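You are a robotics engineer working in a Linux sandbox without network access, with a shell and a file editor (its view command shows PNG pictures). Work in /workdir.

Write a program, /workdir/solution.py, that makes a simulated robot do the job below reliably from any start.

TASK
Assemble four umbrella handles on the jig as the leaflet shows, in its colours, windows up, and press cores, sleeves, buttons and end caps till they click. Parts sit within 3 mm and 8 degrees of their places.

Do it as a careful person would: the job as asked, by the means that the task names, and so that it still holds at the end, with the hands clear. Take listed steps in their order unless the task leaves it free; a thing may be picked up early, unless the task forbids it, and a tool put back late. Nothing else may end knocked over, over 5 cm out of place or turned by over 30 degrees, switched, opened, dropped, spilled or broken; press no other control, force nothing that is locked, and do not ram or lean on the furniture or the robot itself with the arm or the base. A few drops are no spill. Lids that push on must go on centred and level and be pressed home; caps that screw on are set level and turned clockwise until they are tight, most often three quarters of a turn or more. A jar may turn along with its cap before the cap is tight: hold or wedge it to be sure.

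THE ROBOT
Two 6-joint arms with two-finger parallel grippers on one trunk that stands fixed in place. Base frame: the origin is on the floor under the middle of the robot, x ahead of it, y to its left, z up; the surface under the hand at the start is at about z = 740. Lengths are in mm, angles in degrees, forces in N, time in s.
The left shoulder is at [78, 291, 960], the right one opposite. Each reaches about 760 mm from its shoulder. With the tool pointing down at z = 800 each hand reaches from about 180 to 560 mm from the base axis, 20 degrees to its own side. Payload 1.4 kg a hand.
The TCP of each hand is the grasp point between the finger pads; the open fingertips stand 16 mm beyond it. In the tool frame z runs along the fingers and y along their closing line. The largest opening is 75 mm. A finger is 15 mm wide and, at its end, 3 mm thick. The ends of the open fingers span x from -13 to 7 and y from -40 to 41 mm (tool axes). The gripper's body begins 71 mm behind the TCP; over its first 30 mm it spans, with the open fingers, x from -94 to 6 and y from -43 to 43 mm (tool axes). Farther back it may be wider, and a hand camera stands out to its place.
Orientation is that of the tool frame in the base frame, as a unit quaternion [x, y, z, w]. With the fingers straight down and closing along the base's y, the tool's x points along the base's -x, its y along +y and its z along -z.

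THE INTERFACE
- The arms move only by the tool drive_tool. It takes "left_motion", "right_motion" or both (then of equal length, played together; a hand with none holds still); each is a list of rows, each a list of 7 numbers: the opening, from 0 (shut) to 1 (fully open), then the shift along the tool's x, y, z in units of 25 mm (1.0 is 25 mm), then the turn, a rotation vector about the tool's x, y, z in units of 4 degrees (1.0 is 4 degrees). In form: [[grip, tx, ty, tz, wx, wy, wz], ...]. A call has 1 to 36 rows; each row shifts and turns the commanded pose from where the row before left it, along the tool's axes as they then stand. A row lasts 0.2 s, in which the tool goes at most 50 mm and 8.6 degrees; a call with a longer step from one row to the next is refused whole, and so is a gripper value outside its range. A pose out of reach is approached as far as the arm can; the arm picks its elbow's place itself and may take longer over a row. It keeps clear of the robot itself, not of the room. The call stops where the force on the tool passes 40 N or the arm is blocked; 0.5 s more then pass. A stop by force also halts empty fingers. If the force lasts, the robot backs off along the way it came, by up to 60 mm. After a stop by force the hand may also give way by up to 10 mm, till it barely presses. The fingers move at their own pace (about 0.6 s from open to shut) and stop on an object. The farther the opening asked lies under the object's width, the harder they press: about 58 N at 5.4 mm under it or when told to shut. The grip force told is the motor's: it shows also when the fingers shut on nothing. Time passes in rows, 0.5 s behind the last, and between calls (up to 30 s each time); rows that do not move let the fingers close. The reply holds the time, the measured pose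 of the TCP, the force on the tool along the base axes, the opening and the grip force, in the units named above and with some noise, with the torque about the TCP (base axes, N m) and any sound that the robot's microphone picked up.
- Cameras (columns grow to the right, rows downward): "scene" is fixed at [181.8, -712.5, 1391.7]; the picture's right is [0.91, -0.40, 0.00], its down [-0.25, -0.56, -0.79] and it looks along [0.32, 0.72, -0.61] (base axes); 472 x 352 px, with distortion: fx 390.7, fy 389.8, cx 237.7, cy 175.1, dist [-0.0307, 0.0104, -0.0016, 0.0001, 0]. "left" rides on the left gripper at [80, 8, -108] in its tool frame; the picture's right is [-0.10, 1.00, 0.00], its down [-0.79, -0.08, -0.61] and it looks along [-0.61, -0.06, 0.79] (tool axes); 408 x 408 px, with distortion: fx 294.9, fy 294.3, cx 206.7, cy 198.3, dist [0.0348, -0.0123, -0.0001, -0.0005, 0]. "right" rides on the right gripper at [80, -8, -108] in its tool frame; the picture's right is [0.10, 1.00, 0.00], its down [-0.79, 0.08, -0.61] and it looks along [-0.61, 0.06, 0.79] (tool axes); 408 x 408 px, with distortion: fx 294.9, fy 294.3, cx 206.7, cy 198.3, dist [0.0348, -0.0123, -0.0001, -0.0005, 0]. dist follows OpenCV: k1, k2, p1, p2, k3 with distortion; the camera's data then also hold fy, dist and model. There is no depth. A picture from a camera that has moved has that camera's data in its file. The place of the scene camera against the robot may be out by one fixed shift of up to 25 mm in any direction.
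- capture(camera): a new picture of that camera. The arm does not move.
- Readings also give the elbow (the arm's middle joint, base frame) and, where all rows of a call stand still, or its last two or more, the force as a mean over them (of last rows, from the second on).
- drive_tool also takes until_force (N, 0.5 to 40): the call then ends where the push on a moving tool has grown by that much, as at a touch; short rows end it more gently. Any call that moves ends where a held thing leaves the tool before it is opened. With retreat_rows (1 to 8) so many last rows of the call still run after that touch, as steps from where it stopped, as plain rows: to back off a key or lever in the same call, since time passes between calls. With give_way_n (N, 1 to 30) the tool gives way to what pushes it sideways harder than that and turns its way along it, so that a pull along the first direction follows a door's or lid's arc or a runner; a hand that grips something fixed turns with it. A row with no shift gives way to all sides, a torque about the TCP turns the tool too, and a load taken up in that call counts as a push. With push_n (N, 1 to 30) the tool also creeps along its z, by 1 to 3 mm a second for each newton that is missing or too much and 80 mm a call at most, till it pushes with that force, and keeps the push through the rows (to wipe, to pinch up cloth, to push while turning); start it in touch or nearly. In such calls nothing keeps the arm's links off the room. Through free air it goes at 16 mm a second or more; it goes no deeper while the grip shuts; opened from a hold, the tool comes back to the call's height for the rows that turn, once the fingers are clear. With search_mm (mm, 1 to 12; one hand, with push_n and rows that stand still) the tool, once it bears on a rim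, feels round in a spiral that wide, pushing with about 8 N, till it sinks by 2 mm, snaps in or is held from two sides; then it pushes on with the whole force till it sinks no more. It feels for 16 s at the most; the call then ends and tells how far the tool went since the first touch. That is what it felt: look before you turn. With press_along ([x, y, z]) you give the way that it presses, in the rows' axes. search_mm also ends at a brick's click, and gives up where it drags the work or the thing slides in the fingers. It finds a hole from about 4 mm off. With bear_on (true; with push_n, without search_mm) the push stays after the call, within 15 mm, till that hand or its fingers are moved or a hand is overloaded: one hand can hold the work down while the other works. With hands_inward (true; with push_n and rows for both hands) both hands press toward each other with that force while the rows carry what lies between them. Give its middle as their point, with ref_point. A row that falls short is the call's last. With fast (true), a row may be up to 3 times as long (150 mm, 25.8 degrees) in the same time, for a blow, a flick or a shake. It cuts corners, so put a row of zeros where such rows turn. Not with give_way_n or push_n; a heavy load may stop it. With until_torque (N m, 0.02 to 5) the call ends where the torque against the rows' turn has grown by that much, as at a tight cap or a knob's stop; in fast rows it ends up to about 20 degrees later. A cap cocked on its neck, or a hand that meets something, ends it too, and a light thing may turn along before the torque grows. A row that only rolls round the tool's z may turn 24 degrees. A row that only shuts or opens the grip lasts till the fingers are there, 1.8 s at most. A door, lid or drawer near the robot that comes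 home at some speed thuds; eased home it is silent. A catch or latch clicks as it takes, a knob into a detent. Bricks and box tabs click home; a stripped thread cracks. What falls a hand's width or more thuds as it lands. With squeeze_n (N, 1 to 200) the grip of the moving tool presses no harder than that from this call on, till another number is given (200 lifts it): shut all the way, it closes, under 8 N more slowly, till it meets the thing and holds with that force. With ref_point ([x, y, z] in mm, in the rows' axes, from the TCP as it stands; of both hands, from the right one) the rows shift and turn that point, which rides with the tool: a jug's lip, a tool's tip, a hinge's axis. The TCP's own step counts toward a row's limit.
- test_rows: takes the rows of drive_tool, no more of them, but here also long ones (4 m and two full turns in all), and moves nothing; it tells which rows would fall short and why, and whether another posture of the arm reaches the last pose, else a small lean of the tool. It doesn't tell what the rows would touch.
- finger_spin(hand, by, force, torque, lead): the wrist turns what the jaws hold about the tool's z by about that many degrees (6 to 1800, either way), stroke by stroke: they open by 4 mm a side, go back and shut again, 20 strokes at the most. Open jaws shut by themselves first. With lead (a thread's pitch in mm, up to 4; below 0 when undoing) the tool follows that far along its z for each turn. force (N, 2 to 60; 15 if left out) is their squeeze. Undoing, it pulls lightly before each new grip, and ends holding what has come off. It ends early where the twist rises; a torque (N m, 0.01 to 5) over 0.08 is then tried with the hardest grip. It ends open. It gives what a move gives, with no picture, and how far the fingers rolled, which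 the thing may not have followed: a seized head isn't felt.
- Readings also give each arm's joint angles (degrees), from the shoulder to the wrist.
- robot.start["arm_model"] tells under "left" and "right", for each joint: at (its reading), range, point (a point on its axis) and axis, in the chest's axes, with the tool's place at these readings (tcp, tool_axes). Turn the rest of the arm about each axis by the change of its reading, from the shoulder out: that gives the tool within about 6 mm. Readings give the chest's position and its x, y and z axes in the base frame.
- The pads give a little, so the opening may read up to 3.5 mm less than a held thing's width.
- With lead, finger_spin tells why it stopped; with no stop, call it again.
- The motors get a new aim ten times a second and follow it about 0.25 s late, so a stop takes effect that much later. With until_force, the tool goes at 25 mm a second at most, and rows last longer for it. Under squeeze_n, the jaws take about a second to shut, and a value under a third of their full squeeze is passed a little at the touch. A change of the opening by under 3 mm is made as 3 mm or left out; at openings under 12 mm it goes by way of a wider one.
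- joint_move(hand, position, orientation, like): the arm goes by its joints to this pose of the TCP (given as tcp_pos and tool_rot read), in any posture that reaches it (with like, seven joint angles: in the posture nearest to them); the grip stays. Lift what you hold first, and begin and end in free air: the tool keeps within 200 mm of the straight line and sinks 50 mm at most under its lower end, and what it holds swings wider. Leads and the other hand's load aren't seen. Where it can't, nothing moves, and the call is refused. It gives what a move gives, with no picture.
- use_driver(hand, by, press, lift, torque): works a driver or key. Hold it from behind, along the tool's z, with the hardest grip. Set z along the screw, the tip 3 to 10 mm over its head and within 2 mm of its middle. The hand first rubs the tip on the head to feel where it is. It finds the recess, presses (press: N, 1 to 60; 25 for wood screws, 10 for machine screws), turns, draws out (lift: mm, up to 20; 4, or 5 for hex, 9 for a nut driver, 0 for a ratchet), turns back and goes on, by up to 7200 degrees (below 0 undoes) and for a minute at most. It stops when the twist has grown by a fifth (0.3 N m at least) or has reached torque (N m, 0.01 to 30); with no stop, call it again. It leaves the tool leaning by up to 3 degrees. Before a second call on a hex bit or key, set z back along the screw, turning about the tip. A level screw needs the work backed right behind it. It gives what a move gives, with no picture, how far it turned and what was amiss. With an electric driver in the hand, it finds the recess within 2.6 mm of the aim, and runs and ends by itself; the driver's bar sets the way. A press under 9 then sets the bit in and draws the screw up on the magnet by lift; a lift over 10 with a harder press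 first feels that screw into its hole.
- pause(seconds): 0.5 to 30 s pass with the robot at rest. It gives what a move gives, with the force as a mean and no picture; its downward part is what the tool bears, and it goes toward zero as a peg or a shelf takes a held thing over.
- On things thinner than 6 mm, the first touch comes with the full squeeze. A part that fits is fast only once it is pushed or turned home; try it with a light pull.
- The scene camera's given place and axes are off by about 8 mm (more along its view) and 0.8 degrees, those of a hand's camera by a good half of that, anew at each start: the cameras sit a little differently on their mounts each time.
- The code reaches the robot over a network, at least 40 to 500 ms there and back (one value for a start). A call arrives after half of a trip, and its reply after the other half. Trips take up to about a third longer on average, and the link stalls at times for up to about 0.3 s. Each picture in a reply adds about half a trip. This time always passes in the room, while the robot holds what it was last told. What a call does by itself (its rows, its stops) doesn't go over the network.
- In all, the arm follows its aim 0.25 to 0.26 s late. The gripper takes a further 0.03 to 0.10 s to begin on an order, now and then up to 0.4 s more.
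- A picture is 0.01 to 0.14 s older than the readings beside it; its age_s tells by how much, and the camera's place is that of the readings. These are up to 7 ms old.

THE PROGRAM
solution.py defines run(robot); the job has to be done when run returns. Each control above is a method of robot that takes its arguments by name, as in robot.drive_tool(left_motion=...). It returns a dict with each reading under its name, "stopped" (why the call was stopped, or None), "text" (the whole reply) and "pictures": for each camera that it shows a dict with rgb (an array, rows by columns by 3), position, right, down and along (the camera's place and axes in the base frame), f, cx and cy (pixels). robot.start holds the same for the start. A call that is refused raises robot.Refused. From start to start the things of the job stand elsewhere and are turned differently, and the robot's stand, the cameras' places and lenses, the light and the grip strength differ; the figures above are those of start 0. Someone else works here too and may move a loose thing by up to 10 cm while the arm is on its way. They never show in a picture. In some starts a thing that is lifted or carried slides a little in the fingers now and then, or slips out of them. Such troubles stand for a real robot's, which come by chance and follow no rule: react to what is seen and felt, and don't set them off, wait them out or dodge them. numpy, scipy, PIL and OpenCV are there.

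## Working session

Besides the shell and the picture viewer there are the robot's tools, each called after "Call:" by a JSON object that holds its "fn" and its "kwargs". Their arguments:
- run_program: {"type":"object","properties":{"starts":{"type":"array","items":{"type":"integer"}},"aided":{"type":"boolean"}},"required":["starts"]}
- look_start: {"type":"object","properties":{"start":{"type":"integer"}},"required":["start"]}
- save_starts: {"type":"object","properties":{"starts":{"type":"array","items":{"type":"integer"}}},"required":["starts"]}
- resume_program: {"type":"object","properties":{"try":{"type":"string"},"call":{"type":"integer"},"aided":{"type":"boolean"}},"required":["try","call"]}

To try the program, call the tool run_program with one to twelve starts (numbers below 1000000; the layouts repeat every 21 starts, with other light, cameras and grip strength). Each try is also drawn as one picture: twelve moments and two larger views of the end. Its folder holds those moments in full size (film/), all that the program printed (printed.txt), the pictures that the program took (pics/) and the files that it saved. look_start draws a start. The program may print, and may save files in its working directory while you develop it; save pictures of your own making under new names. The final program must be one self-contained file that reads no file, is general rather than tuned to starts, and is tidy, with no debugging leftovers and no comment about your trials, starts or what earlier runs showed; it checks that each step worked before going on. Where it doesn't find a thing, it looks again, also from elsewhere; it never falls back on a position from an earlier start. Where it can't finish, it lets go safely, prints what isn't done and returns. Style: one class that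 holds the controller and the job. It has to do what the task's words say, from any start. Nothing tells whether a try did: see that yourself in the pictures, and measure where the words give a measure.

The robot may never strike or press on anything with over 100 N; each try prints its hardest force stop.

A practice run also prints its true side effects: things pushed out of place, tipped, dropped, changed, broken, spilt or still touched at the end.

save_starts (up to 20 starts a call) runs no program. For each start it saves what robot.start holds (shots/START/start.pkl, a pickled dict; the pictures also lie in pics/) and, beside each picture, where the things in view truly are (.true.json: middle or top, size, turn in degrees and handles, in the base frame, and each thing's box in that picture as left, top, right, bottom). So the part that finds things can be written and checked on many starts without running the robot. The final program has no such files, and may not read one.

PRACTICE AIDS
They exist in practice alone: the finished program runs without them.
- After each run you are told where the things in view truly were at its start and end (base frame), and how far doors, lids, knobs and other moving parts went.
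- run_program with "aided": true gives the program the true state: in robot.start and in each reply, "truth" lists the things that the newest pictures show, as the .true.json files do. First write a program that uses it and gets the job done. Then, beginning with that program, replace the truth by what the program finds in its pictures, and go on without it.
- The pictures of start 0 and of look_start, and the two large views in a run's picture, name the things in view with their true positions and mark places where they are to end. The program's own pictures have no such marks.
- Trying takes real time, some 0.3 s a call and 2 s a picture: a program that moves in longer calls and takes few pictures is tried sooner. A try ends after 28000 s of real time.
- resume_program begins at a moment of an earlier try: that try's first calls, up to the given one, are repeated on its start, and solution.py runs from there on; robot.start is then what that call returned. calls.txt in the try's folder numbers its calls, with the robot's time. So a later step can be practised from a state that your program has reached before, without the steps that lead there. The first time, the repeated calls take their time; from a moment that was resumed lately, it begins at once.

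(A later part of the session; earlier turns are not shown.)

```bash
cd /workdir && cat src/b_vision.py src/c_models.py
```

```text
# ---------------------------------------------------------------------------------- shapes
# A shape holds sample points of its edges (place, direction, radius, weight; a radius makes the
# point an outline of a round face) and the convex solids that it hides things with.


def line(start, end, step=2.5, weight=1., radius=0.):
    start, end = np.array(start, float), np.array(end, float)
    length = norm(end - start)
    count = max(1, int(length / step + .5))
    trim = min(.7, length / 4)
    along = trim + (np.arange(count)[:, None] + .5) / count * (length - 2 * trim)
    rest = np.tile(np.r_[(end - start) / length, radius, weight], (count, 1))
    return np.c_[start + along * (end - start) / length, rest]


def path(corners, **options):
    return np.vstack([line(a, b, **options) for a, b in zip(corners, corners[1:])])


def rectangle(x0, x1, y0, y1, z, **options):
    return path([(x0, y0, z), (x1, y0, z), (x1, y1, z), (x0, y1, z), (x0, y0, z)], **options)


def arc(x, radius, y=0., z=0., start=0., end=360., count=36, weight=1.):
    """Points of a circle round a line along x; angles count from z toward y."""
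    angle = np.radians(start + (np.arange(count) + .5) / count * (end - start))
    sin, cos, one = np.sin(angle), np.cos(angle), np.ones(count)
    return np.c_[x * one, y + radius * sin, z + radius * cos, 0 * one, cos, -sin, 0 * one, weight * one]


def flanks(start, end, radius, **options):
    return np.vstack([line(start, end, radius=side * radius, **options) for side in (-1, 1)])


def block(x0, x1, y0, y1, z0, z1):
    return np.array(list(product((x0, x1), (y0, y1), (z0, z1))), float)


def block_edges(x0, x1, y0, y1, z0, z1, **options):
    posts = [line((x, y, z0), (x, y, z1), **options) for x in (x0, x1) for y in (y0, y1)]
    return np.vstack(posts + [rectangle(x0, x1, y0, y1, z, **options) for z in (z0, z1)])


def drum(x0, x1, radius, y=0.):
    return np.vstack([arc(x, radius, y, count=16)[:, :3] for x in (x0, x1)])


def shape(edges, solids):
    planes = np.tile([0., 0, 0, -99], (len(solids), 20, 1))
    for row, solid in zip(planes, solids):
        faces = np.unique(np.round(ConvexHull(solid).equations, 3) + 0., axis=0)
        row[:len(faces)] = faces
    return Record(edges=np.vstack(edges), planes=planes, solids=solids)


def marked(edges, mark, solids):
    """A round shape with a mark that shows how it is rolled."""
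    return Record(**vars(shape(edges + mark, solids)), mark=shape(mark, solids))


def plain(solids):
    return shape([np.zeros((0, 8))], solids)


def combine(placed):
    """One shape from (pose, shape) pairs."""
    edges = [np.c_[apply(pose, s.edges[:, :3]), s.edges[:, 3:6] @ pose[:3, :3].T, s.edges[:, 6:]]
             for pose, s in placed]
    solids = [apply(pose, solid) for pose, s in placed for solid in s.solids]
    return Record(edges=np.vstack(edges), planes=np.vstack([s.planes @ inv(pose) for pose, s in placed]), solids=solids,
                  bounds=np.array([(solid.min(0), solid.max(0)) for solid in solids]))


def distance(points, scene):
    """How far points are from the table and from a scene's solids."""
    flat = points.reshape(-1, 3).astype(np.float32)
    gaps = flat[:, 2] - TABLE
    close = (scene.bounds[:, 0] < flat.max(0) + 15).all(1) & (scene.bounds[:, 1] > flat.min(0) - 15).all(1)
    for planes, (low, high) in zip(scene.planes[close].astype(np.float32), scene.bounds[close]):
        near = ((flat > low - 15) & (flat < high + 15)).all(1)
        gaps[near] = np.minimum(gaps[near], (flat[near] @ planes[:, :3].T + planes[:, 3]).max(1))
    return gaps.reshape(points.shape[:-1])


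# ---------------------------------------------------------------------------------- pictures


def project(lens, points):
    depth = np.maximum(points[..., 2], 1.)
    x, y = points[..., 0] / depth, points[..., 1] / depth
    k1, k2, p1, p2 = lens['dist'][:4]
    r2 = np.minimum(x * x + y * y, 2.)
    gain = 1 + r2 * (k1 + r2 * k2)
    return np.stack([lens['cx'] + lens['f'] * (x * gain + 2 * p1 * x * y + p2 * (r2 + 2 * x * x)),
                     lens['cy'] + lens['fy'] * (y * gain + 2 * p2 * x * y + p1 * (r2 + 2 * y * y))], -1)


def rays(lens, pixels):
    matrix = np.array([[lens['f'], 0, lens['cx']], [0, lens['fy'], lens['cy']], [0, 0, 1]])
    flat = cv2.undistortPoints(np.array(pixels, float).reshape(-1, 1, 2), matrix, np.array(lens['dist'], float))
    return np.c_[flat[:, 0], np.ones(len(flat))]


def sample(image, pixels, method=cv2.INTER_LINEAR):
    return cv2.remap(image, pixels.astype(np.float32), None, method, borderMode=cv2.BORDER_REPLICATE)


def prepare(picture, table):
    """A picture in which the table is mid grey; `table` is its tone as the camera gives it.

    A tone holds the logarithms of green, of red over green and of green over blue.
    """
    rgb = picture['rgb'].astype(np.float32)
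    rgb *= 170 / max(np.percentile(rgb[::4, ::4, 1], 85), 30)
    logs = np.log(cv2.GaussianBlur(rgb, (0, 0), .7) + 10)
    tone = cv2.transform(logs, np.float32([[0, 1, 0], [1, -1, 0], [0, 1, -1]])) - np.float32(table)
    rgb *= np.exp(np.float32([-1.07 * table[1], 0, 1.07 * table[2]]))
    return Record(lens=picture, rgb=np.uint16(rgb + .5), tone=tone, blockers=np.zeros((0, 20, 4)))


def sharpen(view, light=1., colour=1.):
    """The view ready for edge work, with these weights on brightness and on colour."""
    mix = np.float32([[.3, .5, .2], [1.1, -1.1, 0], [.5, .5, -1]]) * np.float32([[light], [colour], [colour]])
    image = cv2.GaussianBlur(cv2.transform(np.float32(view.rgb), mix), (0, 0), .6)
    dx, dy = (cv2.Sobel(image, -1, *order, scale=.125) for order in ((1, 0), (0, 1)))
    xx, xy, yy = (cv2.transform(a, np.ones((1, 3), np.float32)) for a in (dx * dx, dx * dy, dy * dy))
    size = np.sqrt(xx + yy)
    gain = 1 / ((size + 1e-3) * (size + 4))
    fine = cv2.resize(image, None, fx=2, fy=2, interpolation=cv2.INTER_CUBIC)
    return Record(**{**vars(view), 'fine': fine, 'slant': cv2.merge([(xx - yy) * gain, 2 * xy * gain])})


def hidden(points, planes, margin):
    """Which points the solids hide from the camera; both are in the camera's frame."""
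    slope = (points @ planes[..., :3].reshape(-1, 3).T).reshape(len(points), *planes.shape[:2]).astype(np.float32)
    cross = (margin - planes[..., 3]).astype(np.float32) / np.where(np.abs(slope) < 1e-6, np.float32(1e-6), slope)
    enter = np.where(slope < -1e-6, cross, 0).max(2)
    leave = np.where(slope >= -1e-6, cross, 1).min(2)
    return (np.maximum(enter, 0) < np.minimum(leave, 1)).any(1)


def visible(view, pose, model, blockers=None):
    """The model's edge points that the camera can see, with their numbers."""
    edges = model.edges.copy()
    sight = edges[:, :3] - inv(pose)[:3, 3]
    sight -= edges[:, 3:6] * (sight * edges[:, 3:6]).sum(1, keepdims=True)
    lean = np.clip(edges[:, 6:7] / norm(sight, axis=1, keepdims=True), -1, 1)
    edges[:, :3] += edges[:, 6:7] * (np.sqrt(1 - lean ** 2) * unit(np.cross(edges[:, 3:6], sight)) - lean * unit(sight))
    points = apply(pose, edges[:, :3])
    pixels = project(view.lens, points)
    seen = (points[:, 2] > 20) & (pixels > 3).all(1) & (pixels < np.array(view.rgb.shape[1::-1]) - 4).all(1)
    for planes, margin in ((view.blockers, 1.2), (blockers, .6), (model.planes @ inv(pose), -.25)):
        if planes is not None and len(planes) and seen.any():
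            seen[seen] = ~hidden(points[seen], planes, margin)
    return edges[seen], np.flatnonzero(seen)


def outline(view, pose, edges):
    """The pixels of edge points, their normals, and how far a twist of the pose moves them."""
    points = apply(pose, edges[:, :3])
    pixels = project(view.lens, points)
    tangent = unit(project(view.lens, points + .2 * edges[:, 3:6] @ pose[:3, :3].T) - pixels)
    normal = np.c_[-tangent[:, 1], tangent[:, 0]]
    depth = points[:, 2:]
    pull = np.c_[normal, -(normal * points[:, :2]).sum(1, keepdims=True) / depth] @ pose[:3, :3]
    pull *= view.lens['f'] / depth
    return pixels, normal, np.c_[pull, np.radians(np.cross(edges[:, :3], pull))]


def match(view, pixels, normal, width):
    """The offset of the likeliest picture edge along each normal, and how distinct it is."""
    steps = np.arange(-2.5 * width - 1.5, 2.5 * width + 1.6, .5)
    places = 2 * (pixels[:, None] + steps[:, None] * normal[:, None]) + .5
    tangent = normal[:, None, ::-1] * [1, -1]
    profile = sum(sample(view.fine, places + side * tangent) for side in (-2.4, 0, 2.4)) / 3
    strength = norm(profile[:, 2:] - profile[:, :-2], axis=2)
    before, middle, after = strength[:, :-2], strength[:, 1:-1], strength[:, 2:]
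    score = (middle >= before) * (middle > after) * (middle > 1.8) * np.sqrt(middle)
    score = score * np.exp(-.5 * (steps[2:-2] / width) ** 2)
    best = np.arange(len(pixels)), score.argmax(1)
    a, b, c = before[best], middle[best], after[best]
    offset = steps[2:-2][best[1]] + .25 * (a - c) / np.minimum(a - 2 * b + c, -1e-6)
    found = score[best] > 0
    return np.where(found, offset, 0), found * b * b / (b * b + 20)


def best_slide(view, pixels, normal, weight, reach):
    """The shift in the picture, up to `reach` pixels, that lays the points best on its edges."""
    steps = np.linspace(-reach, reach, 2 * int(reach / 1.3) + 3)
    slides = np.stack(np.meshgrid(steps, steps), -1).reshape(-1, 2)
    keep = slice(None, None, 1 + len(pixels) // 150)
    slant = sample(view.slant, pixels[keep, None] + slides)
    nx, ny = normal[keep, :1], normal[keep, 1:]
    score = weight[keep] @ np.maximum(slant[..., 0] * (nx * nx - ny * ny) + slant[..., 1] * 2 * nx * ny, 0)
    return slides[np.argmax(score * np.exp(-.15 * (slides ** 2).sum(1) / reach ** 2))]


def fit(view, model, guess, covariance, blockers=None, reach=0., widths=(3, 2, 1.4, 1, 1), start=None):
    """Fits a model's edges to a picture.  Poses are in the camera's frame.

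    Gives the pose, the information that the picture adds on it, the share of the edges that
    agree with the picture, and their number.
    """
    prior, pose = inv(covariance), guess if start is None else start
    for index, width in enumerate(widths):
        if index in (0, 2, len(widths) - 1):
            edges = visible(view, pose, model, blockers)[0]
        if len(edges) < 8:
            return Record(pose=guess, information=np.zeros((6, 6)), quality=0., support=0.)
        pixels, normal, jacobian = outline(view, pose, edges)
        slide = best_slide(view, pixels, normal, edges[:, 7], reach) if reach and not index else np.zeros(2)
        offset, distinct = match(view, pixels + slide, normal, width)
        error, residual, pull = offset + normal @ slide, offset, untwist(inv(pose) @ guess)
        for _ in range(3):
            weight = edges[:, 7] * distinct / (1 + (2 * residual / width) ** 2) / (.7 * width) ** 2
            information = jacobian.T @ (jacobian * weight[:, None])
            step = np.linalg.solve(information + prior, jacobian.T @ (weight * error) + prior @ pull)
            residual = error - jacobian @ step
        pose = pose @ twist(step)
    slant = sample(view.slant, (pixels + (error - residual)[:, None] * normal)[None])[0]
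    aligned = (slant[:, 0] * (normal[:, 0] ** 2 - normal[:, 1] ** 2) + 2 * slant[:, 1] * normal.prod(1)) / (norm(slant, axis=1) + .1)
    support = float(edges[:, 7] @ (distinct * np.clip(aligned / .7, 0, 1) * np.exp(-.5 * (residual / .7) ** 2)))
    return Record(pose=pose, information=information, quality=support / edges[:, 7].sum(), support=support)


def pin(view, guess, covariance, points, pixels):
    """The likeliest pose near the guess that puts these points of a model on these pixels."""
    pose, prior = guess, inv(covariance)
    for _ in range(3):
        now = project(view.lens, apply(pose, points))
        jacobian = np.stack([(project(view.lens, apply(pose @ twist(step), points)) - now).ravel() / .01
                             for step in .01 * np.eye(6)], 1)
        pull = jacobian.T @ (pixels - now).ravel() + prior @ untwist(inv(pose) @ guess)
        pose = pose @ twist(np.linalg.solve(jacobian.T @ jacobian + prior, pull))
    return pose


def cover(view, solids, grow=0):
    """The mask of the pixels that convex solids cover; their corners are in the camera's frame."""
    mask = np.zeros(view.rgb.shape[:2], np.uint8)
    for solid in solids:
        if solid[:, 2].min() > 5:
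            cv2.fillConvexPoly(mask, cv2.convexHull(np.round(8 * project(view.lens, solid)).astype(np.int32)), 1, shift=3)
    return cv2.dilate(mask, np.ones((2 * grow + 1,) * 2, np.uint8)) > 0


def on_level(view, pixels, height):
    """Where the rays of these pixels meet a level plane; rays that don't are carried far off."""
    directions = rays(view.lens, pixels) @ view.pose[:3, :3].T
    return view.pose[:3, 3] + directions * (height - view.pose[2, 3]) / np.minimum(directions[:, 2:], -.02)


def in_sight(view, places):
    """The pixels of places, and which of them are in the picture and clear of the hand."""
    points = apply(inv(view.pose), places)
    pixels = project(view.lens, points)
    inside = (norm(points[..., :2], axis=-1) < 1.1 * points[..., 2]) & ((pixels > 1) & (pixels < len(view.rgb) - 2)).all(-1)
    columns, rows = np.moveaxis(np.clip(pixels + .5, 0, len(view.rgb) - 1).astype(int), -1, 0)
    return pixels, inside & view.free[rows, columns]


def painted(tone, colour):
    """Which pixels show a colour; their tone is taken against the table's."""
    light, red, yellow = np.moveaxis(tone, -1, 0)
    return {'red': lambda: (red > .55) & (yellow < .3) & (light < -.45),
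            'yellow': lambda: (yellow > .55) & (red < .3) & (light > -.9),
            'blue': lambda: (yellow < -.42) & (red < -.12),
            'pink': lambda: (red > .16) & (red < .6) & (yellow < -.13) & (light > -.9),
            'teal': lambda: (red < -.36) & (yellow > -.42),
            'black': lambda: (light < -.62) & (np.abs(red + .05) < .13) & (yellow < -.02) & (yellow > -.38),
            'white': lambda: (light > -.9) & (np.abs(red + .05) < .09) & (yellow < -.06) & (yellow > -.38),
            'beige': lambda: (yellow > .09) & (yellow < .55) & (red > .02) & (red < .03 + .55 * yellow) & (light > -.9),
            'wood': lambda: (red > .085) & (red < .35) & (yellow > .02) & (yellow < .5),
            'table': lambda: (light > -.6) & (np.abs(red) < .06) & (yellow > -.06) & (yellow < .1)}[colour]()


def patches(view, colour):
    """The mask of a colour off the hand.  The pale colours have to stand out from what is round them."""
    tone = view.tone
    if colour in ('white', 'beige'):
        coarse = cv2.medianBlur(np.clip(128 + tone[::4, ::4] * (90, 300, 300), 0, 255).astype(np.uint8), 17)
        ground = (cv2.resize(coarse, view.free.shape) - 128.) / (90, 300, 300)
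        if colour == 'beige':
            return painted(tone - np.clip(ground[..., 2:], 0, .075) * (0, .5, 1), colour) & view.free
        mask = painted(tone, colour) & ((ground[..., 2] - tone[..., 2] > .07) | (np.abs(ground[..., 0] - tone[..., 0]) > .1))
< truncated lines 286-358 >
...pose)
        guesses.append((score, pose, [start for _, start in laid]))
    results = []
    for _, pose, starts in sorted(guesses, key=lambda guess: -guess[0])[:6]:
        doubt, scores = upright_doubt(pose, (6, 6, 2), (2, 2, 10)), []
        for blob, view, start in zip(sightings[::-1], views[::-1], starts[::-1]):
            guess = frame(view.pose[:3, :3].T @ pose[:3, :3], start[:3, 3])
            result = fit(view, kind.shape, guess, doubt, widths=(2.5, 2, 1.4, 1, 1))
            scores.append(.7 * overlap(blob, result.pose, kind.patch)[0] + .4 * result.quality)
            pose = view.pose @ result.pose
        results.append((np.mean(scores) + usual(pose), pose))
    return max(results, key=lambda result: result[0])


# ---------------------------------------------------------------------------------- the things

TABLE, PEG_HEIGHT, PITCH = 740., 781.8, 80.
PEGS = PITCH * np.array([1.5, .5, -.5, -1.5])
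SLEEVES = ('black', 'blue', 'pink', 'teal')
BUTTONS = ('red', 'white', 'black', 'yellow')


def finger_shape(gap):
    """The fingers' edges, and the hand as it hides things from its camera, in the tool's frame."""
    edges, solids = [], [block(-94, 7, -48, 48, -100, -64), block(-94, 7, -gap / 2 - 33, gap / 2 + 33, -72, -63.5)]
    for side in (-1, 1):
        def corners(*points):
            return [(x, side * (gap / 2 + y), z) for x, y, z in points]
        edges.append(path(corners((5.85, 2.83, 15.7), (6.05, 7.45, -11.17), (6.2, 17.88, -36.47)), step=2))
        edges.append(line(*corners((5.8, .1, 15.76), (5.8, 1.7, 15.76)), step=.5))
        if gap > 40:
            edges.append(path(corners((4, 0, 15.9), (-5, 0, 15.9), (-17.24, .04, 2.5), (-28.97, .8, -10.6),
                                      (-43.2, 1.8, -26.2))))
        for cuts in (((16, -5, 2.8), (-11, -29.5, 7.5)), ((-11, -29.5, 7.5), (-56, -78, 28), (-64, -94, 28))):
            solids.append(np.array(corners(*[(x, y, z) for z, back, thick in cuts for x in (back, 6) for y in (0, thick)])))
    return shape(edges, solids)


def jig_shape(half=159.49, thick=17.33, top=13.95, plate=-33.85, front=-74.15, lx=9.20, lh=5.77, lw=13.72, ih=3.54, iw=4.87,
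              collar=8.94, cl=13.95, pin=4.88, pl=24.31, er=3.65, sy=149.54, s1=-64.00, s2=-12.82, sr=4.28):
    edges = [line((x, -half, z), (x, half, z), step=7, weight=weight)
             for x, z, weight in ((0, top, .5), (thick, top, .5), (front, plate, .5), (0, plate, .2))]
    solids = [block(0, thick, -half, half, plate, top), block(front, thick, -half, half, plate - 8, plate)]
    for side in (-1, 1):
        y = side * half
        edges.append(path([(thick, y, top), (0, y, top), (0, y, plate), (front, y, plate)], step=4))
        for x in (s1, s2):
            screw = arc(plate, sr, side * sy, x, count=10, weight=.5)
            edges.append(screw[:, [2, 1, 0, 5, 4, 3, 6, 7]])
    for y in PEGS:
        edges += [rectangle(lx - lh, lx + lh, y - lw, y + lw, top), rectangle(lx - ih, lx + ih, y - iw, y + iw, top),
                  flanks((-cl, y, 0), (0, y, 0), collar, step=3.3), flanks((-pl, y, 0), (-cl, y, 0), pin, step=3.3),
                  arc(-cl, collar, y, count=14, weight=.5), arc(-pl, er, y, count=8, weight=.5)]
        solids += [drum(-cl, 0, collar, y), drum(-pl, -cl, pin, y)]
    return shape(edges, solids)


def core_shape(front=26.46, back=-1.96, radius=16.76, stem=5.68, tail=-26.46, flat=11.81, f0=2.45, f1=21.36, fw=12.64, s0=7.84, s1=16.07,
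               sw=12.35, rim=16.37, brim=16.66):
    edges = [flanks((back, 0, 0), (front - 1, 0, 0), radius, step=2), flanks((tail, 0, 0), (back, 0, 0), stem, step=2),
             arc(front, rim), arc(back, brim), arc(tail, stem, start=-80, end=80, count=7, weight=.6)]
    slot = [rectangle(s0, s1, -sw, sw, flat, step=2, weight=.7), rectangle(f0, f1, -fw, fw, flat, step=2, weight=.4)]
    body = drum(f0, f1, radius)
    body[:, 2] = np.minimum(body[:, 2], flat)
    return marked(edges, slot, [body, drum(back, f0, radius), drum(f1, front, rim), drum(tail, back, stem)])


def sleeve_shape(front=42., back=-35.6, radius=18.85, rim=19.45, brim=19.15, boss=8.55, tail=-42., w0=17.25, w1=35.5, ww=6.8,
                 bulge=19.75):
    angle, sill = np.degrees(np.arcsin(ww / radius)), np.sqrt(radius ** 2 - ww ** 2)
    edges = [flanks((back + 2, 0, 0), (front - 1, 0, 0), bulge, step=3.5), arc(front, rim), arc(back, brim, weight=.6),
             arc(tail, boss, count=20, weight=.6), flanks((tail, 0, 0), (back, 0, 0), boss, weight=.6)]
    window = [arc(x, radius, start=-.7 * angle, end=.7 * angle, count=8) for x in (w0, w1)]
    window += [line((w0 + 2, y, sill), (w1 - 2, y, sill), step=1.3) for y in (-ww, ww)]
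    return marked(edges, window, [drum(back, front, brim), drum(tail, back, boss)])


def cap_shape(front=6.5, back=-5.8, radius=20., rim=19.8, brim=19.):
    edges = [flanks((back + 1, 0, 0), (front, 0, 0), radius, step=1.5), arc(front, rim, count=48), arc(back, brim, count=48)]
    return shape(edges, [np.vstack([drum(front, front, rim), drum(back, back, brim)])])


def rounded_square(half, low, high, lower, upper):
    """Corners (y, z) of a square whose lower and upper corners are rounded."""
    corners = []
    for y, z, radius, start in ((half, high, upper, 0), (half, low, lower, 90), (-half, low, lower, 180), (-half, high, upper, 270)):
        centre = np.array([y, z]) - radius * np.sign([y, z])
        corners += [centre + radius * np.array([np.sin(a), np.cos(a)]) for a in np.radians(start + np.arange(4) * 30)]
    return np.array(corners + corners[:1])


def catch_shape(thick=3.27, half=11.3, low=-12.86, high=11.8, lower=8.38, upper=5.94, ih=7.56, il=-9.58, iu=8.72, ir=4.92, hx=8.63, hy=6.32,
                top=11.34, under=9.97, rib=12.7):
    outer, inner = rounded_square(half, low, high, lower, upper), rounded_square(ih, il, iu, ir, 2)
    edges = [path([(x, y, z) for y, z in ring[:-1]], step=2.2, weight=weight)
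             for x in (-thick, thick) for ring, weight in ((outer, 1), (inner, .6))]
    edges += [line((-hx, y, rib), (hx, y, rib), step=1.8) for y in (-hy, hy)] + [rectangle(-hx, hx, -hy, hy, under, step=1.8, weight=.7)]
    edges += [line((x, 1.8 - hy, top), (x, hy - 1.8, top), step=1.3, weight=.7) for x in (-hx, hx)]
    solids = [np.array([(x, y, z) for x in (-thick, thick) for y, z in (*outer[i:i + 3], *inner[i:i + 3])]) for i in range(0, 16, 2)]
    return shape(edges, solids + [block(-hx, hx, -hy, hy, under, top)])


def button_shape(hx=8.16, hy=5.58, hz=4.15, radius=1.4):
    inner = np.array([hx, hy, hz]) - radius
    corners = block(*np.c_[-inner, inner].ravel())
    edges = [flanks(a, b, radius, step=1.3) for a, b in product(corners, corners) if (a < b).sum() == (a != b).sum() == 1]
    box = inner + .8 * radius
    return shape(edges, [block(*np.c_[-box, box].ravel())])


def tray_shape():
    """The holder with two rails; its frame is in the middle of its plate's top."""
    edges = [rectangle(-42.2, 42.2, -121.5, 121.5, 0, step=8), block_edges(13.5, 37.7, -113.5, 113.5, 0, 7.8, step=8)]
    edges += [line((x, -113.5, z), (x, 113.5, z), step=8)
              for x, z in ((-29.4, 0), (-29.4, 12.5), (-24.3, 12.5), (-16.4, 12.5), (-11.6, 12.5), (-11.6, 0))]
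    return shape(edges, [block(-42.2, 42.2, -121.5, 121.5, -10, 0), block(13.5, 37.7, -113.5, 113.5, 0, 7.8),
                         block(-29.4, -11.6, -113.5, 113.5, 0, 12.5)])


def hand_points(gap):
    """Points on the hand's skin, in the tool's frame: fingers, body, wrist and camera; one set for each gap."""
    return SKIN[:, :3] + np.multiply.outer(gap / 2, SKIN[:, 3:] * (0, 1, 0))


SKIN = np.array(
    [(x, side * y, z, side)
     for z, back, thick in ((16, -5, 2.8), (12, -9, 3.5), (7, -13.5, 4.4), (1, -18.5, 5.4), (-7, -26, 6.8), (-16, -34, 9.5),
                            (-26, -43, 13.7), (-38, -57, 18.5), (-54, -78, 23))
     for x in np.linspace(back, 6.2, 3 if z > 10 else 5) for side in (-1, 1) for y in (0, thick)]
    + list(product((-94, -69, -44, -19, 7), (-46, -23, 0, 23, 46), (-68,), (0,)))
    + list(product((-94, -44, 7), (-46, 46), (-101,), (0,))) + list(product((-80, -8), (-32, 0, 32), (-135, -175), (0,)))
    + [(x, y, z, 0) for x, z in ((62, -86), (96, -112), (112, -136), (35, -112)) for y in (-32, -11, 11, 32)], float)
BULGES = np.array([(100, 0, -116, 1), (-94, 0, -68, 1)]).T          # the camera's and the body's lowest corners
PAD = shift(3.55, 0, -7)                                            # the tool's place from where its pads meet a round part


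def grasp_set(rows, symmetries):
    """Grasps from rows of the tool's pose on the part, the part's width there and a cost."""
    poses, widths, costs = map(np.array, zip(*rows))
    return Record(poses=poses, widths=widths, costs=costs, symmetries=symmetries)


def round_grasps(station, width, best_pitch):
    """Grasps across a round part; the last entry of a row tells whether it can go on the jig so."""
    for lean, pitch, flip in product(range(-180, 180, 10), range(-24, 61, 6), (0, 180)):
        pose = shift(station) @ turn('x', lean) @ turn('z', flip) @ turn('y', -pitch) @ DOWN @ PAD
        yield pose, width, ((pitch - best_pitch) / 22) ** 2, abs(lean) <= 30 and not flip


def pinch(rotation, point):
    """The tool's pose that puts the middle of the fingertips' lower edge at a point, and no corner below it."""
    slope = np.clip(-rotation[2, 0] / .35, -1, 1)
    position = point - apply(rotation, (.5 + 2.5 * slope, 0, 15 - 1.5 * abs(slope)))
    position[2] = point[2] - apply(rotation, [(-5, 0, 16), (6, 0, 16)])[:, 2].min()
    return shift(*position) @ rotation


def small_grasps(level, sides):
    """Grasps of a catch or button: across y from above for the jig, and across any of the sides to move it."""
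    for pitch in range(-20, 56, 5):
        yield pinch(turn('y', -pitch) @ DOWN, np.array([0, 0, level])), sides[0][1], ((pitch - 10) / 25) ** 2, True
    for (base, width), angle, flip, bite, aside in product(sides, range(-180, 180, 6), (0, 180), (6, 3.5, 1), (0, -3, 3)):
        pose = base @ turn('z', flip) @ turn('y', -angle) @ DOWN @ shift(aside - .5, 0, bite - 16)
        yield pose, width, (6 - bite) ** 2 / 25 + aside ** 2 / 8, False


def rough_grasps(model, pose):
    """Grasps that aren't square with a small part at a pose, for tight places."""
    turns = inv(frame(pose[:3, :3])) @ np.array([turn('z', yaw) @ turn('y', -pitch) @ turn('x', side) @ DOWN for yaw in range(-120, 121, 10)
                                                 for pitch in range(-18, 49, 6) for side in range(-30, 31, 10)])
    x, y, z = np.moveaxis(apply(inv(turns), np.vstack(model.solids + [model.edges[::3, :3]])), -1, 0)
    for bite, aside in product((6, 4, 2, 0, -3, -6), (0, -3, 3, -6, 6)):
        def between(margin):
            return (z < bite + margin) & (x - aside < 5.5 + margin) & (x - aside > -5.5 - margin - .9 * (bite - z))
        low, high = (side * np.where(between(3), side * y, -20).max(1) for side in (-1, 1))
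        share, span = between(-1.5).mean(1), sum(np.where(between(-1.5), side * y, -20).max(1) for side in (-1, 1))
        for row in np.flatnonzero((share > .2) & (span > .75 * (high - low))):
            cost = 5 + 6 * max(0, .55 - share[row]) + aside ** 2 / 20
            yield turns[row] @ shift(aside - .5, (low[row] + high[row]) / 2, bite - 16), high[row] - low[row], cost


def grounded(model, rotation):
    """The pose of a shape that is turned so and stands on z = 0."""
    return shift(z=-apply(rotation, np.vstack(model.solids))[:, 2].min()) @ rotation


def kind(name, model, grasps, seat, symmetries, rests, tilts=(), leaning=(), patch=None, **facts):
    """A kind of part.

    It goes to its seat (from the peg's root) along `way`, nose first.  It is clear of its mate
    `clear` before the seat, meets it at `entry`, is surely in it at `inside` and is let go at `short`.
    It lies turned by one of `rests`, or `leaning` on a rail; let go at one of `tilts`, it rights itself.
    """
    rows = list(grasps)
    rests, leaning, tilts = ([grounded(model, rotation) for rotation in turns]
                             for turns in ([np.eye(4), *rests], leaning, [np.eye(4), *tilts]))
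    return Record(name=name, shape=model, seat=np.array(seat), grasps=grasp_set([row[:3] for row in rows], symmetries),
                  fitting=grasp_set([row[:3] for row in rows if row[3]], symmetries),
                  rests=rests, leaning=leaning, tilts=tilts,
                  patch=patch or model.solids, middle=patch[0].mean(0) if patch else np.zeros(3), **facts)


def part_kinds():
    """The kinds of parts in the leaflet's order."""
    same, half = np.eye(4), turn('z', 180)
    pushed = dict(way=np.array([1., 0, 0]), round=True, short=0., contrast=(1., 1.), play=(1.2, 1.2), rests=[],
                  tolerance=(2, .5, .5, 2, 1.5, 1.5))
    dropped = dict(way=np.array([0., 0, -1]), round=False, aside=(0, 0), lift=0.)
    catch_sides = [(same, 22.5), (shift(z=10) @ turn('z', 90), 17.2)]
    button_sides = [(same, 11.2), (turn('z', 90), 16.3), (turn('x', 90), 8.4)]
    kinds = [
        kind('core', core_shape(), round_grasps(9, 33.2, 30), (-41.8, 0, 0), nose=26.5, clear=20, entry=9, inside=5.8, aside=(0, .3), lift=0.,
             colours=['black'] * 4, area=(700, 2200), symmetries=[same], **pushed),
        kind('catch', catch_shape(), small_grasps(-1., catch_sides), (-29.85, 0, 4.2), nose=13, clear=32, entry=21.3, inside=18.1, short=10.5,
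             play=(.75, 2), tolerance=(.4, .9, 1.5, 3, 2, 1.5), contrast=(.7, 2.5), colours=['beige'] * 4, area=(90, 750),
             symmetries=[same, half], rests=[turn('y', 77), turn('x', 90)],
             tilts=[turn(axis, side * angle) for axis, angle in (('x', 15), ('y', 6)) for side in (-1, 1)], **dropped),
        kind('sleeve', sleeve_shape(), round_grasps(-4, 39.3, 14), (-55.6, 0, 0), nose=42, clear=62, entry=30.2, inside=27, aside=(0, .8),
             lift=2.2, colours=SLEEVES, area=(1300, 4300), symmetries=[same], **pushed),
        kind('button', button_shape(), small_grasps(.3, button_sides), (-29.5, 0, 21), nose=4.2, clear=16, entry=4., inside=2.6, short=0.,
             play=(1, 1), tolerance=(.5, .5, 1.2, 3, 3, 1.5), contrast=(.6, 3), colours=BUTTONS, area=(55, 400),
             symmetries=[same, half, turn('x', 180), turn('y', 180)], rests=[turn('x', 90), turn('y', 90)],
             leaning=[turn('x', 40), turn('y', 25), turn('y', 50)],
             tilts=[turn(axis, side * 22) for axis in 'xy' for side in (-1, 1)], **dropped),
        kind('cap', cap_shape(), round_grasps(-.5, 40, 30), (-97.8, 0, 0), nose=6.5, clear=20, entry=6.5, inside=4.6, aside=(0, -.6), lift=0.,
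             colours=['white'] * 4, area=(130, 800), symmetries=[turn('x', roll) for roll in range(-30, 31, 10)],
             patch=[np.vstack([arc(x, 20, start=-52, end=52, count=7)[:, :3] for x in (-4, 6)])], **pushed)]
    return {entry.name: entry for entry in kinds}
```

```bash
cd /workdir && sed -n 280,371p src/b_vision.py && cat src/e_move.py
```

```text
    if colour in ('white', 'beige'):
        coarse = cv2.medianBlur(np.clip(128 + tone[::4, ::4] * (90, 300, 300), 0, 255).astype(np.uint8), 17)
        ground = (cv2.resize(coarse, view.free.shape) - 128.) / (90, 300, 300)
        if colour == 'beige':
            return painted(tone - np.clip(ground[..., 2:], 0, .075) * (0, .5, 1), colour) & view.free
        mask = painted(tone, colour) & ((ground[..., 2] - tone[..., 2] > .07) | (np.abs(ground[..., 0] - tone[..., 0]) > .1))
        return (cv2.morphologyEx(mask.astype(np.uint8), cv2.MORPH_CLOSE, np.ones((3, 3))) > 0) & view.free
    return painted(tone, colour) & view.free


def coloured(view, pose, solids, colour):
    """The share of what can be seen of solids that shows a colour; their pose is in the camera's frame."""
    mask = cover(view, [apply(pose, solid) for solid in solids]) & view.free
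    return (painted(view.tone[mask], colour).sum() + .5) / (mask.sum() + 1)


def blobs(view, mask, height, smallest, largest):
    """The patches of a mask whose area across the view, in mm2, is within bounds if they lie at this height."""
    labels, stats, centres = cv2.connectedComponentsWithStats(mask.astype(np.uint8), connectivity=4)[1:]
    places = on_level(view, centres, height)
    offsets = apply(inv(view.pose), places)
    areas = stats[:, 4] * offsets[:, 2] ** 3 / norm(offsets, axis=1) / view.lens['f'] ** 2
    found = []
    for index in np.flatnonzero((areas > smallest) & (areas < largest) & (stats[:, 4] > 15) & (norm(offsets, axis=1) < 520)):
        size = int(2.2 * stats[index, 2:4].max()) + 10
        corner = (centres[index] - size / 2).astype(int)
        window = np.stack(np.meshgrid(*(corner[:, None] + np.arange(size))), -1).astype(np.float32)
        own, free, rgb = (cv2.remap(image.astype(np.float32), window, None, cv2.INTER_NEAREST)
                          for image in (labels == index, view.free, view.rgb))
        wider = cv2.dilate(own, np.ones((3, 3)))
        inner, outer = (norm(rgb - cv2.blur(rgb * part[..., None], (7, 7)) / (cv2.blur(part, (7, 7))[..., None] + 1e-6), axis=2)
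                        for part in (own, 1 - wider))
        found.append(Record(view=view, pixel=centres[index], place=places[index], range=offsets[index, 2] + 150 * (wider > free).any(),
                            corner=corner, own=(own + wider * (inner < outer)) > 0, free=free > 0))
    return found


def overlap(blob, pose, solids, rounds=0):
    """How well solids cover a patch after so many shifts toward it, and their pose then (in the camera's frame)."""
    lens, ends = blob.view.lens, np.cumsum([len(solid) for solid in solids])[:-1]
    corners, slide = project(lens, apply(pose, np.vstack(solids))) - blob.corner, np.zeros(2)
    for left in range(rounds, -1, -1):
        mask = np.zeros(blob.own.shape, np.uint8)
        for solid in np.split(np.round(8 * (corners + slide)).astype(np.int32), ends):
            cv2.fillConvexPoly(mask, cv2.convexHull(solid), 1, shift=3)
        mask &= blob.free
        moments = cv2.moments(mask, True)
        if left and moments['m00']:
            slide += blob.pixel - blob.corner - np.array([moments['m10'], moments['m01']]) / moments['m00']
    return (mask & blob.own).sum() / (mask | blob.own).sum(), shift(*slide * pose[2, 3] / lens['f']) @ pose


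def upright_doubt(pose, shifts, turns):
    """The covariance of a pose's twist, from standard deviations along the base's axes."""
    back = adjoint(frame(pose[:3, :3].T))
    return back @ spread(shifts, turns) @ back.T


def find_roll(model, pose, views):
    """The pose of a round part rolled to where its mark is seen, or else with the mark underneath."""
    rolls, scores = np.arange(-90, 91, 6), 0
    for view in map(sharpen, views):
        body = fit(view, model, inv(view.pose) @ pose, upright_doubt(pose, (6, 6, 3), (.1, 2, 4)), reach=12).pose
        fits = [fit(view, model.mark, body @ turn('x', roll), spread(.4, [2, .3, .3]), widths=(2, 1.4, 1, 1)) for roll in rolls]
        scores += np.array([result.support * (1 - .25 / max(result.quality, .01)) for result in fits]) + 3 * (np.abs(rolls) < 15)
    return pose @ turn('x', rolls[np.argmax(scores)] if scores.max() > 10 * len(views) else 170)


def identify(kind, sightings, floor, rests):
    """The pose of a part that best explains its patches in some views, and how well it does."""
    def usual(pose):
        return .03 * pose[2, 2] + .05 * kind.round * (pose[0, 0] > 0)

    guesses, views = [], [sharpen(blob.view, *kind.contrast) for blob in sightings]
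    for rest, yaw in product(rests, range(-180, 180, 15)):
        place = on_level(views[0], sightings[0].pixel, floor + apply(rest, kind.middle)[2])[0]
        pose = shift(*place[:2], floor) @ turn('z', yaw) @ rest
        laid = [overlap(blob, inv(blob.view.pose) @ pose, kind.patch, 2) for blob in sightings]
        score = np.mean([share for share, _ in laid]) + usual(pose)
        guesses.append((score, pose, [start for _, start in laid]))
    results = []
    for _, pose, starts in sorted(guesses, key=lambda guess: -guess[0])[:6]:
        doubt, scores = upright_doubt(pose, (6, 6, 2), (2, 2, 10)), []
        for blob, view, start in zip(sightings[::-1], views[::-1], starts[::-1]):
            guess = frame(view.pose[:3, :3].T @ pose[:3, :3], start[:3, 3])
            result = fit(view, kind.shape, guess, doubt, widths=(2.5, 2, 1.4, 1, 1))
            scores.append(.7 * overlap(blob, result.pose, kind.patch)[0] + .4 * result.quality)
            pose = view.pose @ result.pose
        results.append((np.mean(scores) + usual(pose), pose))
    return max(results, key=lambda result: result[0])



    def links(self, hand):
        arm = self.arms[hand]
        return arm.joints - flex(arm.command - arm.joints)

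    def strain(self, hand, joints, force):
        """How far the commands have to lead the joints for the tool to push with a force (base axes)."""
        pose, jacobian = forward(hand, joints)
        return np.degrees(np.degrees(jacobian[:3].T @ pose[:3, :3].T @ force) / 1000 / STIFFNESS)

    def friction(self, hand, way=0.):
        """How far the joints trail their commands while they turn one way (1) or the other (-1), or are at ease (0)."""
        arm = self.arms[hand]
        pose, jacobian = forward(hand, arm.joints)
        levers = -np.degrees(pose[2, :3] @ jacobian[:3])
        size = FRICTION + LEVER_FRICTION * levers + BEND_FRICTION * arm.joints + arm.drag[1]
        return IMBALANCE[hand] + arm.drag[0] + way * size

    def note_lag(self, hand, way, excess):
        """Learns from the joints that have just turned and trailed by so much more than foreseen."""
        arm, excess = self.arms[hand], np.clip(excess, -.5, .5) * way
        arm.drag = np.clip(arm.drag + [.22 * excess * way, .1 * excess], [[-.6], [-.3]], [[.6], [.3]])

    def steer(self, hand, goals, pace=1., **options):
        """Takes the links through joint angles: each command leads by the friction of the way its joint goes."""
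        now, commands, way = self.links(hand), [], np.zeros(6)
        low, easy, high = self.friction(hand, np.array([[-1], [0], [1]]))
        lead = np.clip(self.arms[hand].command - now, low, high)
        for goal in goals:
            way = np.sign(goal - now) * (np.abs(goal - now) > .04)
            lag = easy + way * (high - easy) * (1 if pace < .5 else .6)
            fresh = np.where(way, lag + flex(lag), lead)
            if pace < .5 and np.abs(fresh - lead).max() > .4:
                commands.append((now + .85 * fresh + .15 * lead, 1.))
            now, lead = np.where(way, goal, now), fresh
            commands.append((now + lead, pace))
        if self.drive({hand: commands}, 1, **options):
            raise RuntimeError('the arm met something on its way')
        if FEELING < pace < .5:
            self.note_lag(hand, way, now - self.links(hand))

    def step(self, hand, steps):
        """Turns some links by a little."""
        arm, start, way = self.arms[hand], self.links(hand), np.sign(steps)
        lag = self.friction(hand, way) - way * EASE
        lag += .18 * np.clip(start + steps + flex(lag) - arm.joints, -1, 1)
        lag = np.where(way, lag, np.clip(arm.command - arm.joints, *self.friction(hand, np.array([[-.55], [.55]]))))
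        command = start + steps + flex(lag) + lag
        if self.drive({hand: [(command + way * KICK, 1.), (command, 1.)]}):
            raise RuntimeError('the arm met something on its way')
        self.note_lag(hand, way, start + steps - self.links(hand))

    def route(self, hand, poses, step=12.):
        """The joint angles along straight lines from where the tool is through these poses."""
        points = [self.tool(hand)]
        for goal in poses:
            start = points[-1]
            way = untwist(inv(start) @ goal)
            count = int(max(norm(way[:3]), 3 * norm(way[3:])) / step + .99)
            points += [start @ twist(way * (i + 1) / count) for i in range(count)]
        goals, room = self.angles(hand, np.array(points[1:] or points))
        if room.min() < -8:
            raise RuntimeError('a pose is out of reach')
        return goals

    def move(self, hand, poses, pace=1., **options):
        """Moves the tool along straight lines."""
        self.steer(hand, self.route(hand, poses, 45 * pace), pace, **options)

    def lowest(self, hand, pose):
        arm = self.arms[hand]
        points = [hand_points(arm.gap)] + ([apply(arm.grip, solid) for solid in arm.held.kind.shape.solids] if arm.held else [])
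        return apply(pose, np.vstack(points))[:, 2].min()

    def above(self, hand, pose):
        """The pose raised over everything on the table, and drawn in as far as the arm's reach asks."""
        pose = shift(z=max(0, SAFE_HEIGHT - self.lowest(hand, pose))) @ pose
        inward = unit((base_of(hand) - pose)[:3, 3] * (1, 1, 0))
        poses = np.array([shift(*inward * length) @ pose for length in range(0, 61, 5)])
        return poses[np.argmax(np.minimum(self.angles(hand, poses)[1], 0))]

    def travel(self, hand, goal):
        """Goes to a pose over the top of everything on the table, and well round the shoulder."""
        up, over = self.above(hand, self.tool(hand)), self.above(hand, goal)
        radials = [(pose @ (0, 0, -108, 1) - base_of(hand)[:, 3])[:3] * (1, 1, 0) for pose in (up, over)]
        first, last = (shift(*unit(radial) * max(0, 205 - norm(radial))) @ pose for radial, pose in zip(radials, (up, over)))
        poses, ends = [up, first], self.angles(hand, np.array([first, last]))[0]
        if self.arms[hand].adrift:
            self.move(hand, poses, .5)
            poses = []
            with suppress(self.robot.Refused):
                self.take_command(hand, ends[0])
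        count = int(np.abs(ends[1] - ends[0]).max() / 7) + 1
        for part in np.arange(1, count) / count:
            pose = first @ inv(forward(hand, ends[0])[0]) @ forward(hand, ends[0] + part * (ends[1] - ends[0]))[0]
            pose[2, 3] += max(up[2, 3] + part * (over[2, 3] - up[2, 3]) - pose[2, 3], SAFE_HEIGHT - self.lowest(hand, pose))
            poses.append(pose)
        self.move(hand, poses + [last, over, goal])

    def park(self, hand):
        if norm((self.tool(hand) - around(hand, 260, 25, 950))[:3, 3]) > 40:
            self.travel(hand, around(hand, 260, 25, 950))

    def make_room(self, hand):
        self.park(HANDS[hand == 'left'])

    def settle(self, hand, goal, tolerance, point=np.eye(4), tries=6):
        """Brings a frame that rides with the tool to a goal, moving only the joints that help; gives the miss."""
        arm, tolerance = self.arms[hand], np.array(tolerance, float)
        for attempt in range(tries + 1):
            miss = untwist(inv(self.tool(hand) @ point) @ goal) / tolerance
            if norm(miss) < 1 or attempt == tries:
                return norm(miss)
            jacobian = adjoint(inv(point)) @ forward(hand, arm.joints)[1] / tolerance[:, None]
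            options = []
            for chosen in np.array(list(product((0, 1), repeat=6))[1:]):
                slopes = jacobian * chosen
                steps = np.linalg.solve(slopes.T @ slopes + .05 * np.eye(6), slopes.T @ miss) * chosen
                options.append((norm(miss - slopes @ steps) ** 2 + .4 * norm(slopes * SCATTER) ** 2, steps))
            self.step(hand, min(options, key=lambda option: option[0])[1])

    def strongest(self, hand, joints, axes, slant):
        """The greatest push along the first of three axes, if it may slant by so much to spare the wrist."""
        angles = np.radians(np.arange(0, 360, 15))
        ways = np.c_[np.ones(len(angles)), slant * np.sin(angles), slant * np.cos(angles)] @ axes
        forces = np.array([way * MOST_LAG / np.abs(self.strain(hand, joints, way)).max() for way in ways])
        force = forces[np.argmax(forces @ axes[0])]
        return force * min(1, MOST_FORCE / norm(force))

    def neutral(self, hand):
        """The command that holds the arm where it is, with no push."""
        return self.links(hand) + self.friction(hand)

    def nudge(self, hand, axes, along, across):
        """Pushes lightly along the first of three axes while a side force goes round, so that an edge slips in."""
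        joints = self.arms[hand].joints
        pose, jacobian = forward(hand, joints)
        steps = np.linalg.solve(jacobian, np.r_[axes[0] @ pose[:3, :3], 0, 0, 0])
        command = self.links(hand) + self.friction(hand, np.clip(steps / .05, -.8, .8) * (STIFFNESS > 50))
        forces = [(along, across * np.sin(a), across * np.cos(a)) for a in np.radians(np.arange(0, 361, 45))] + [(along, 0, 0)]
        self.drive({hand: [(command + self.strain(hand, joints, force @ axes), .5) for force in forces]})

    def press(self, hand, axes):
        """Pushes ever harder along the first of three axes till the part clicks; tells whether it did."""
        joints, start, command, clicks = self.arms[hand].joints, self.tool(hand), self.neutral(hand), self.clicks
        straight, *slanted = (self.strongest(hand, joints, axes, slant) for slant in (0, .1, .2, .3, .4))
        for force in [straight * size / norm(straight) for size in np.r_[3, np.arange(6, norm(straight), 2)]] + [straight] + slanted:
            stop = self.drive({hand: [(command + self.strain(hand, joints, force), .6)]})
            self.force = axes @ force
            if stop or self.clicks > clicks or norm(self.tool(hand)[:3, 3] - start[:3, 3]) > 10:
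                break
        self.drive({hand: [(self.neutral(hand), 1.)]})
        return self.clicks > clicks

    def set_fingers(self, hand, opening, **options):
        self.arms[hand].opening = opening
        self.drive({hand: []}, 1, **options)
        return self.arms[hand].gap
```

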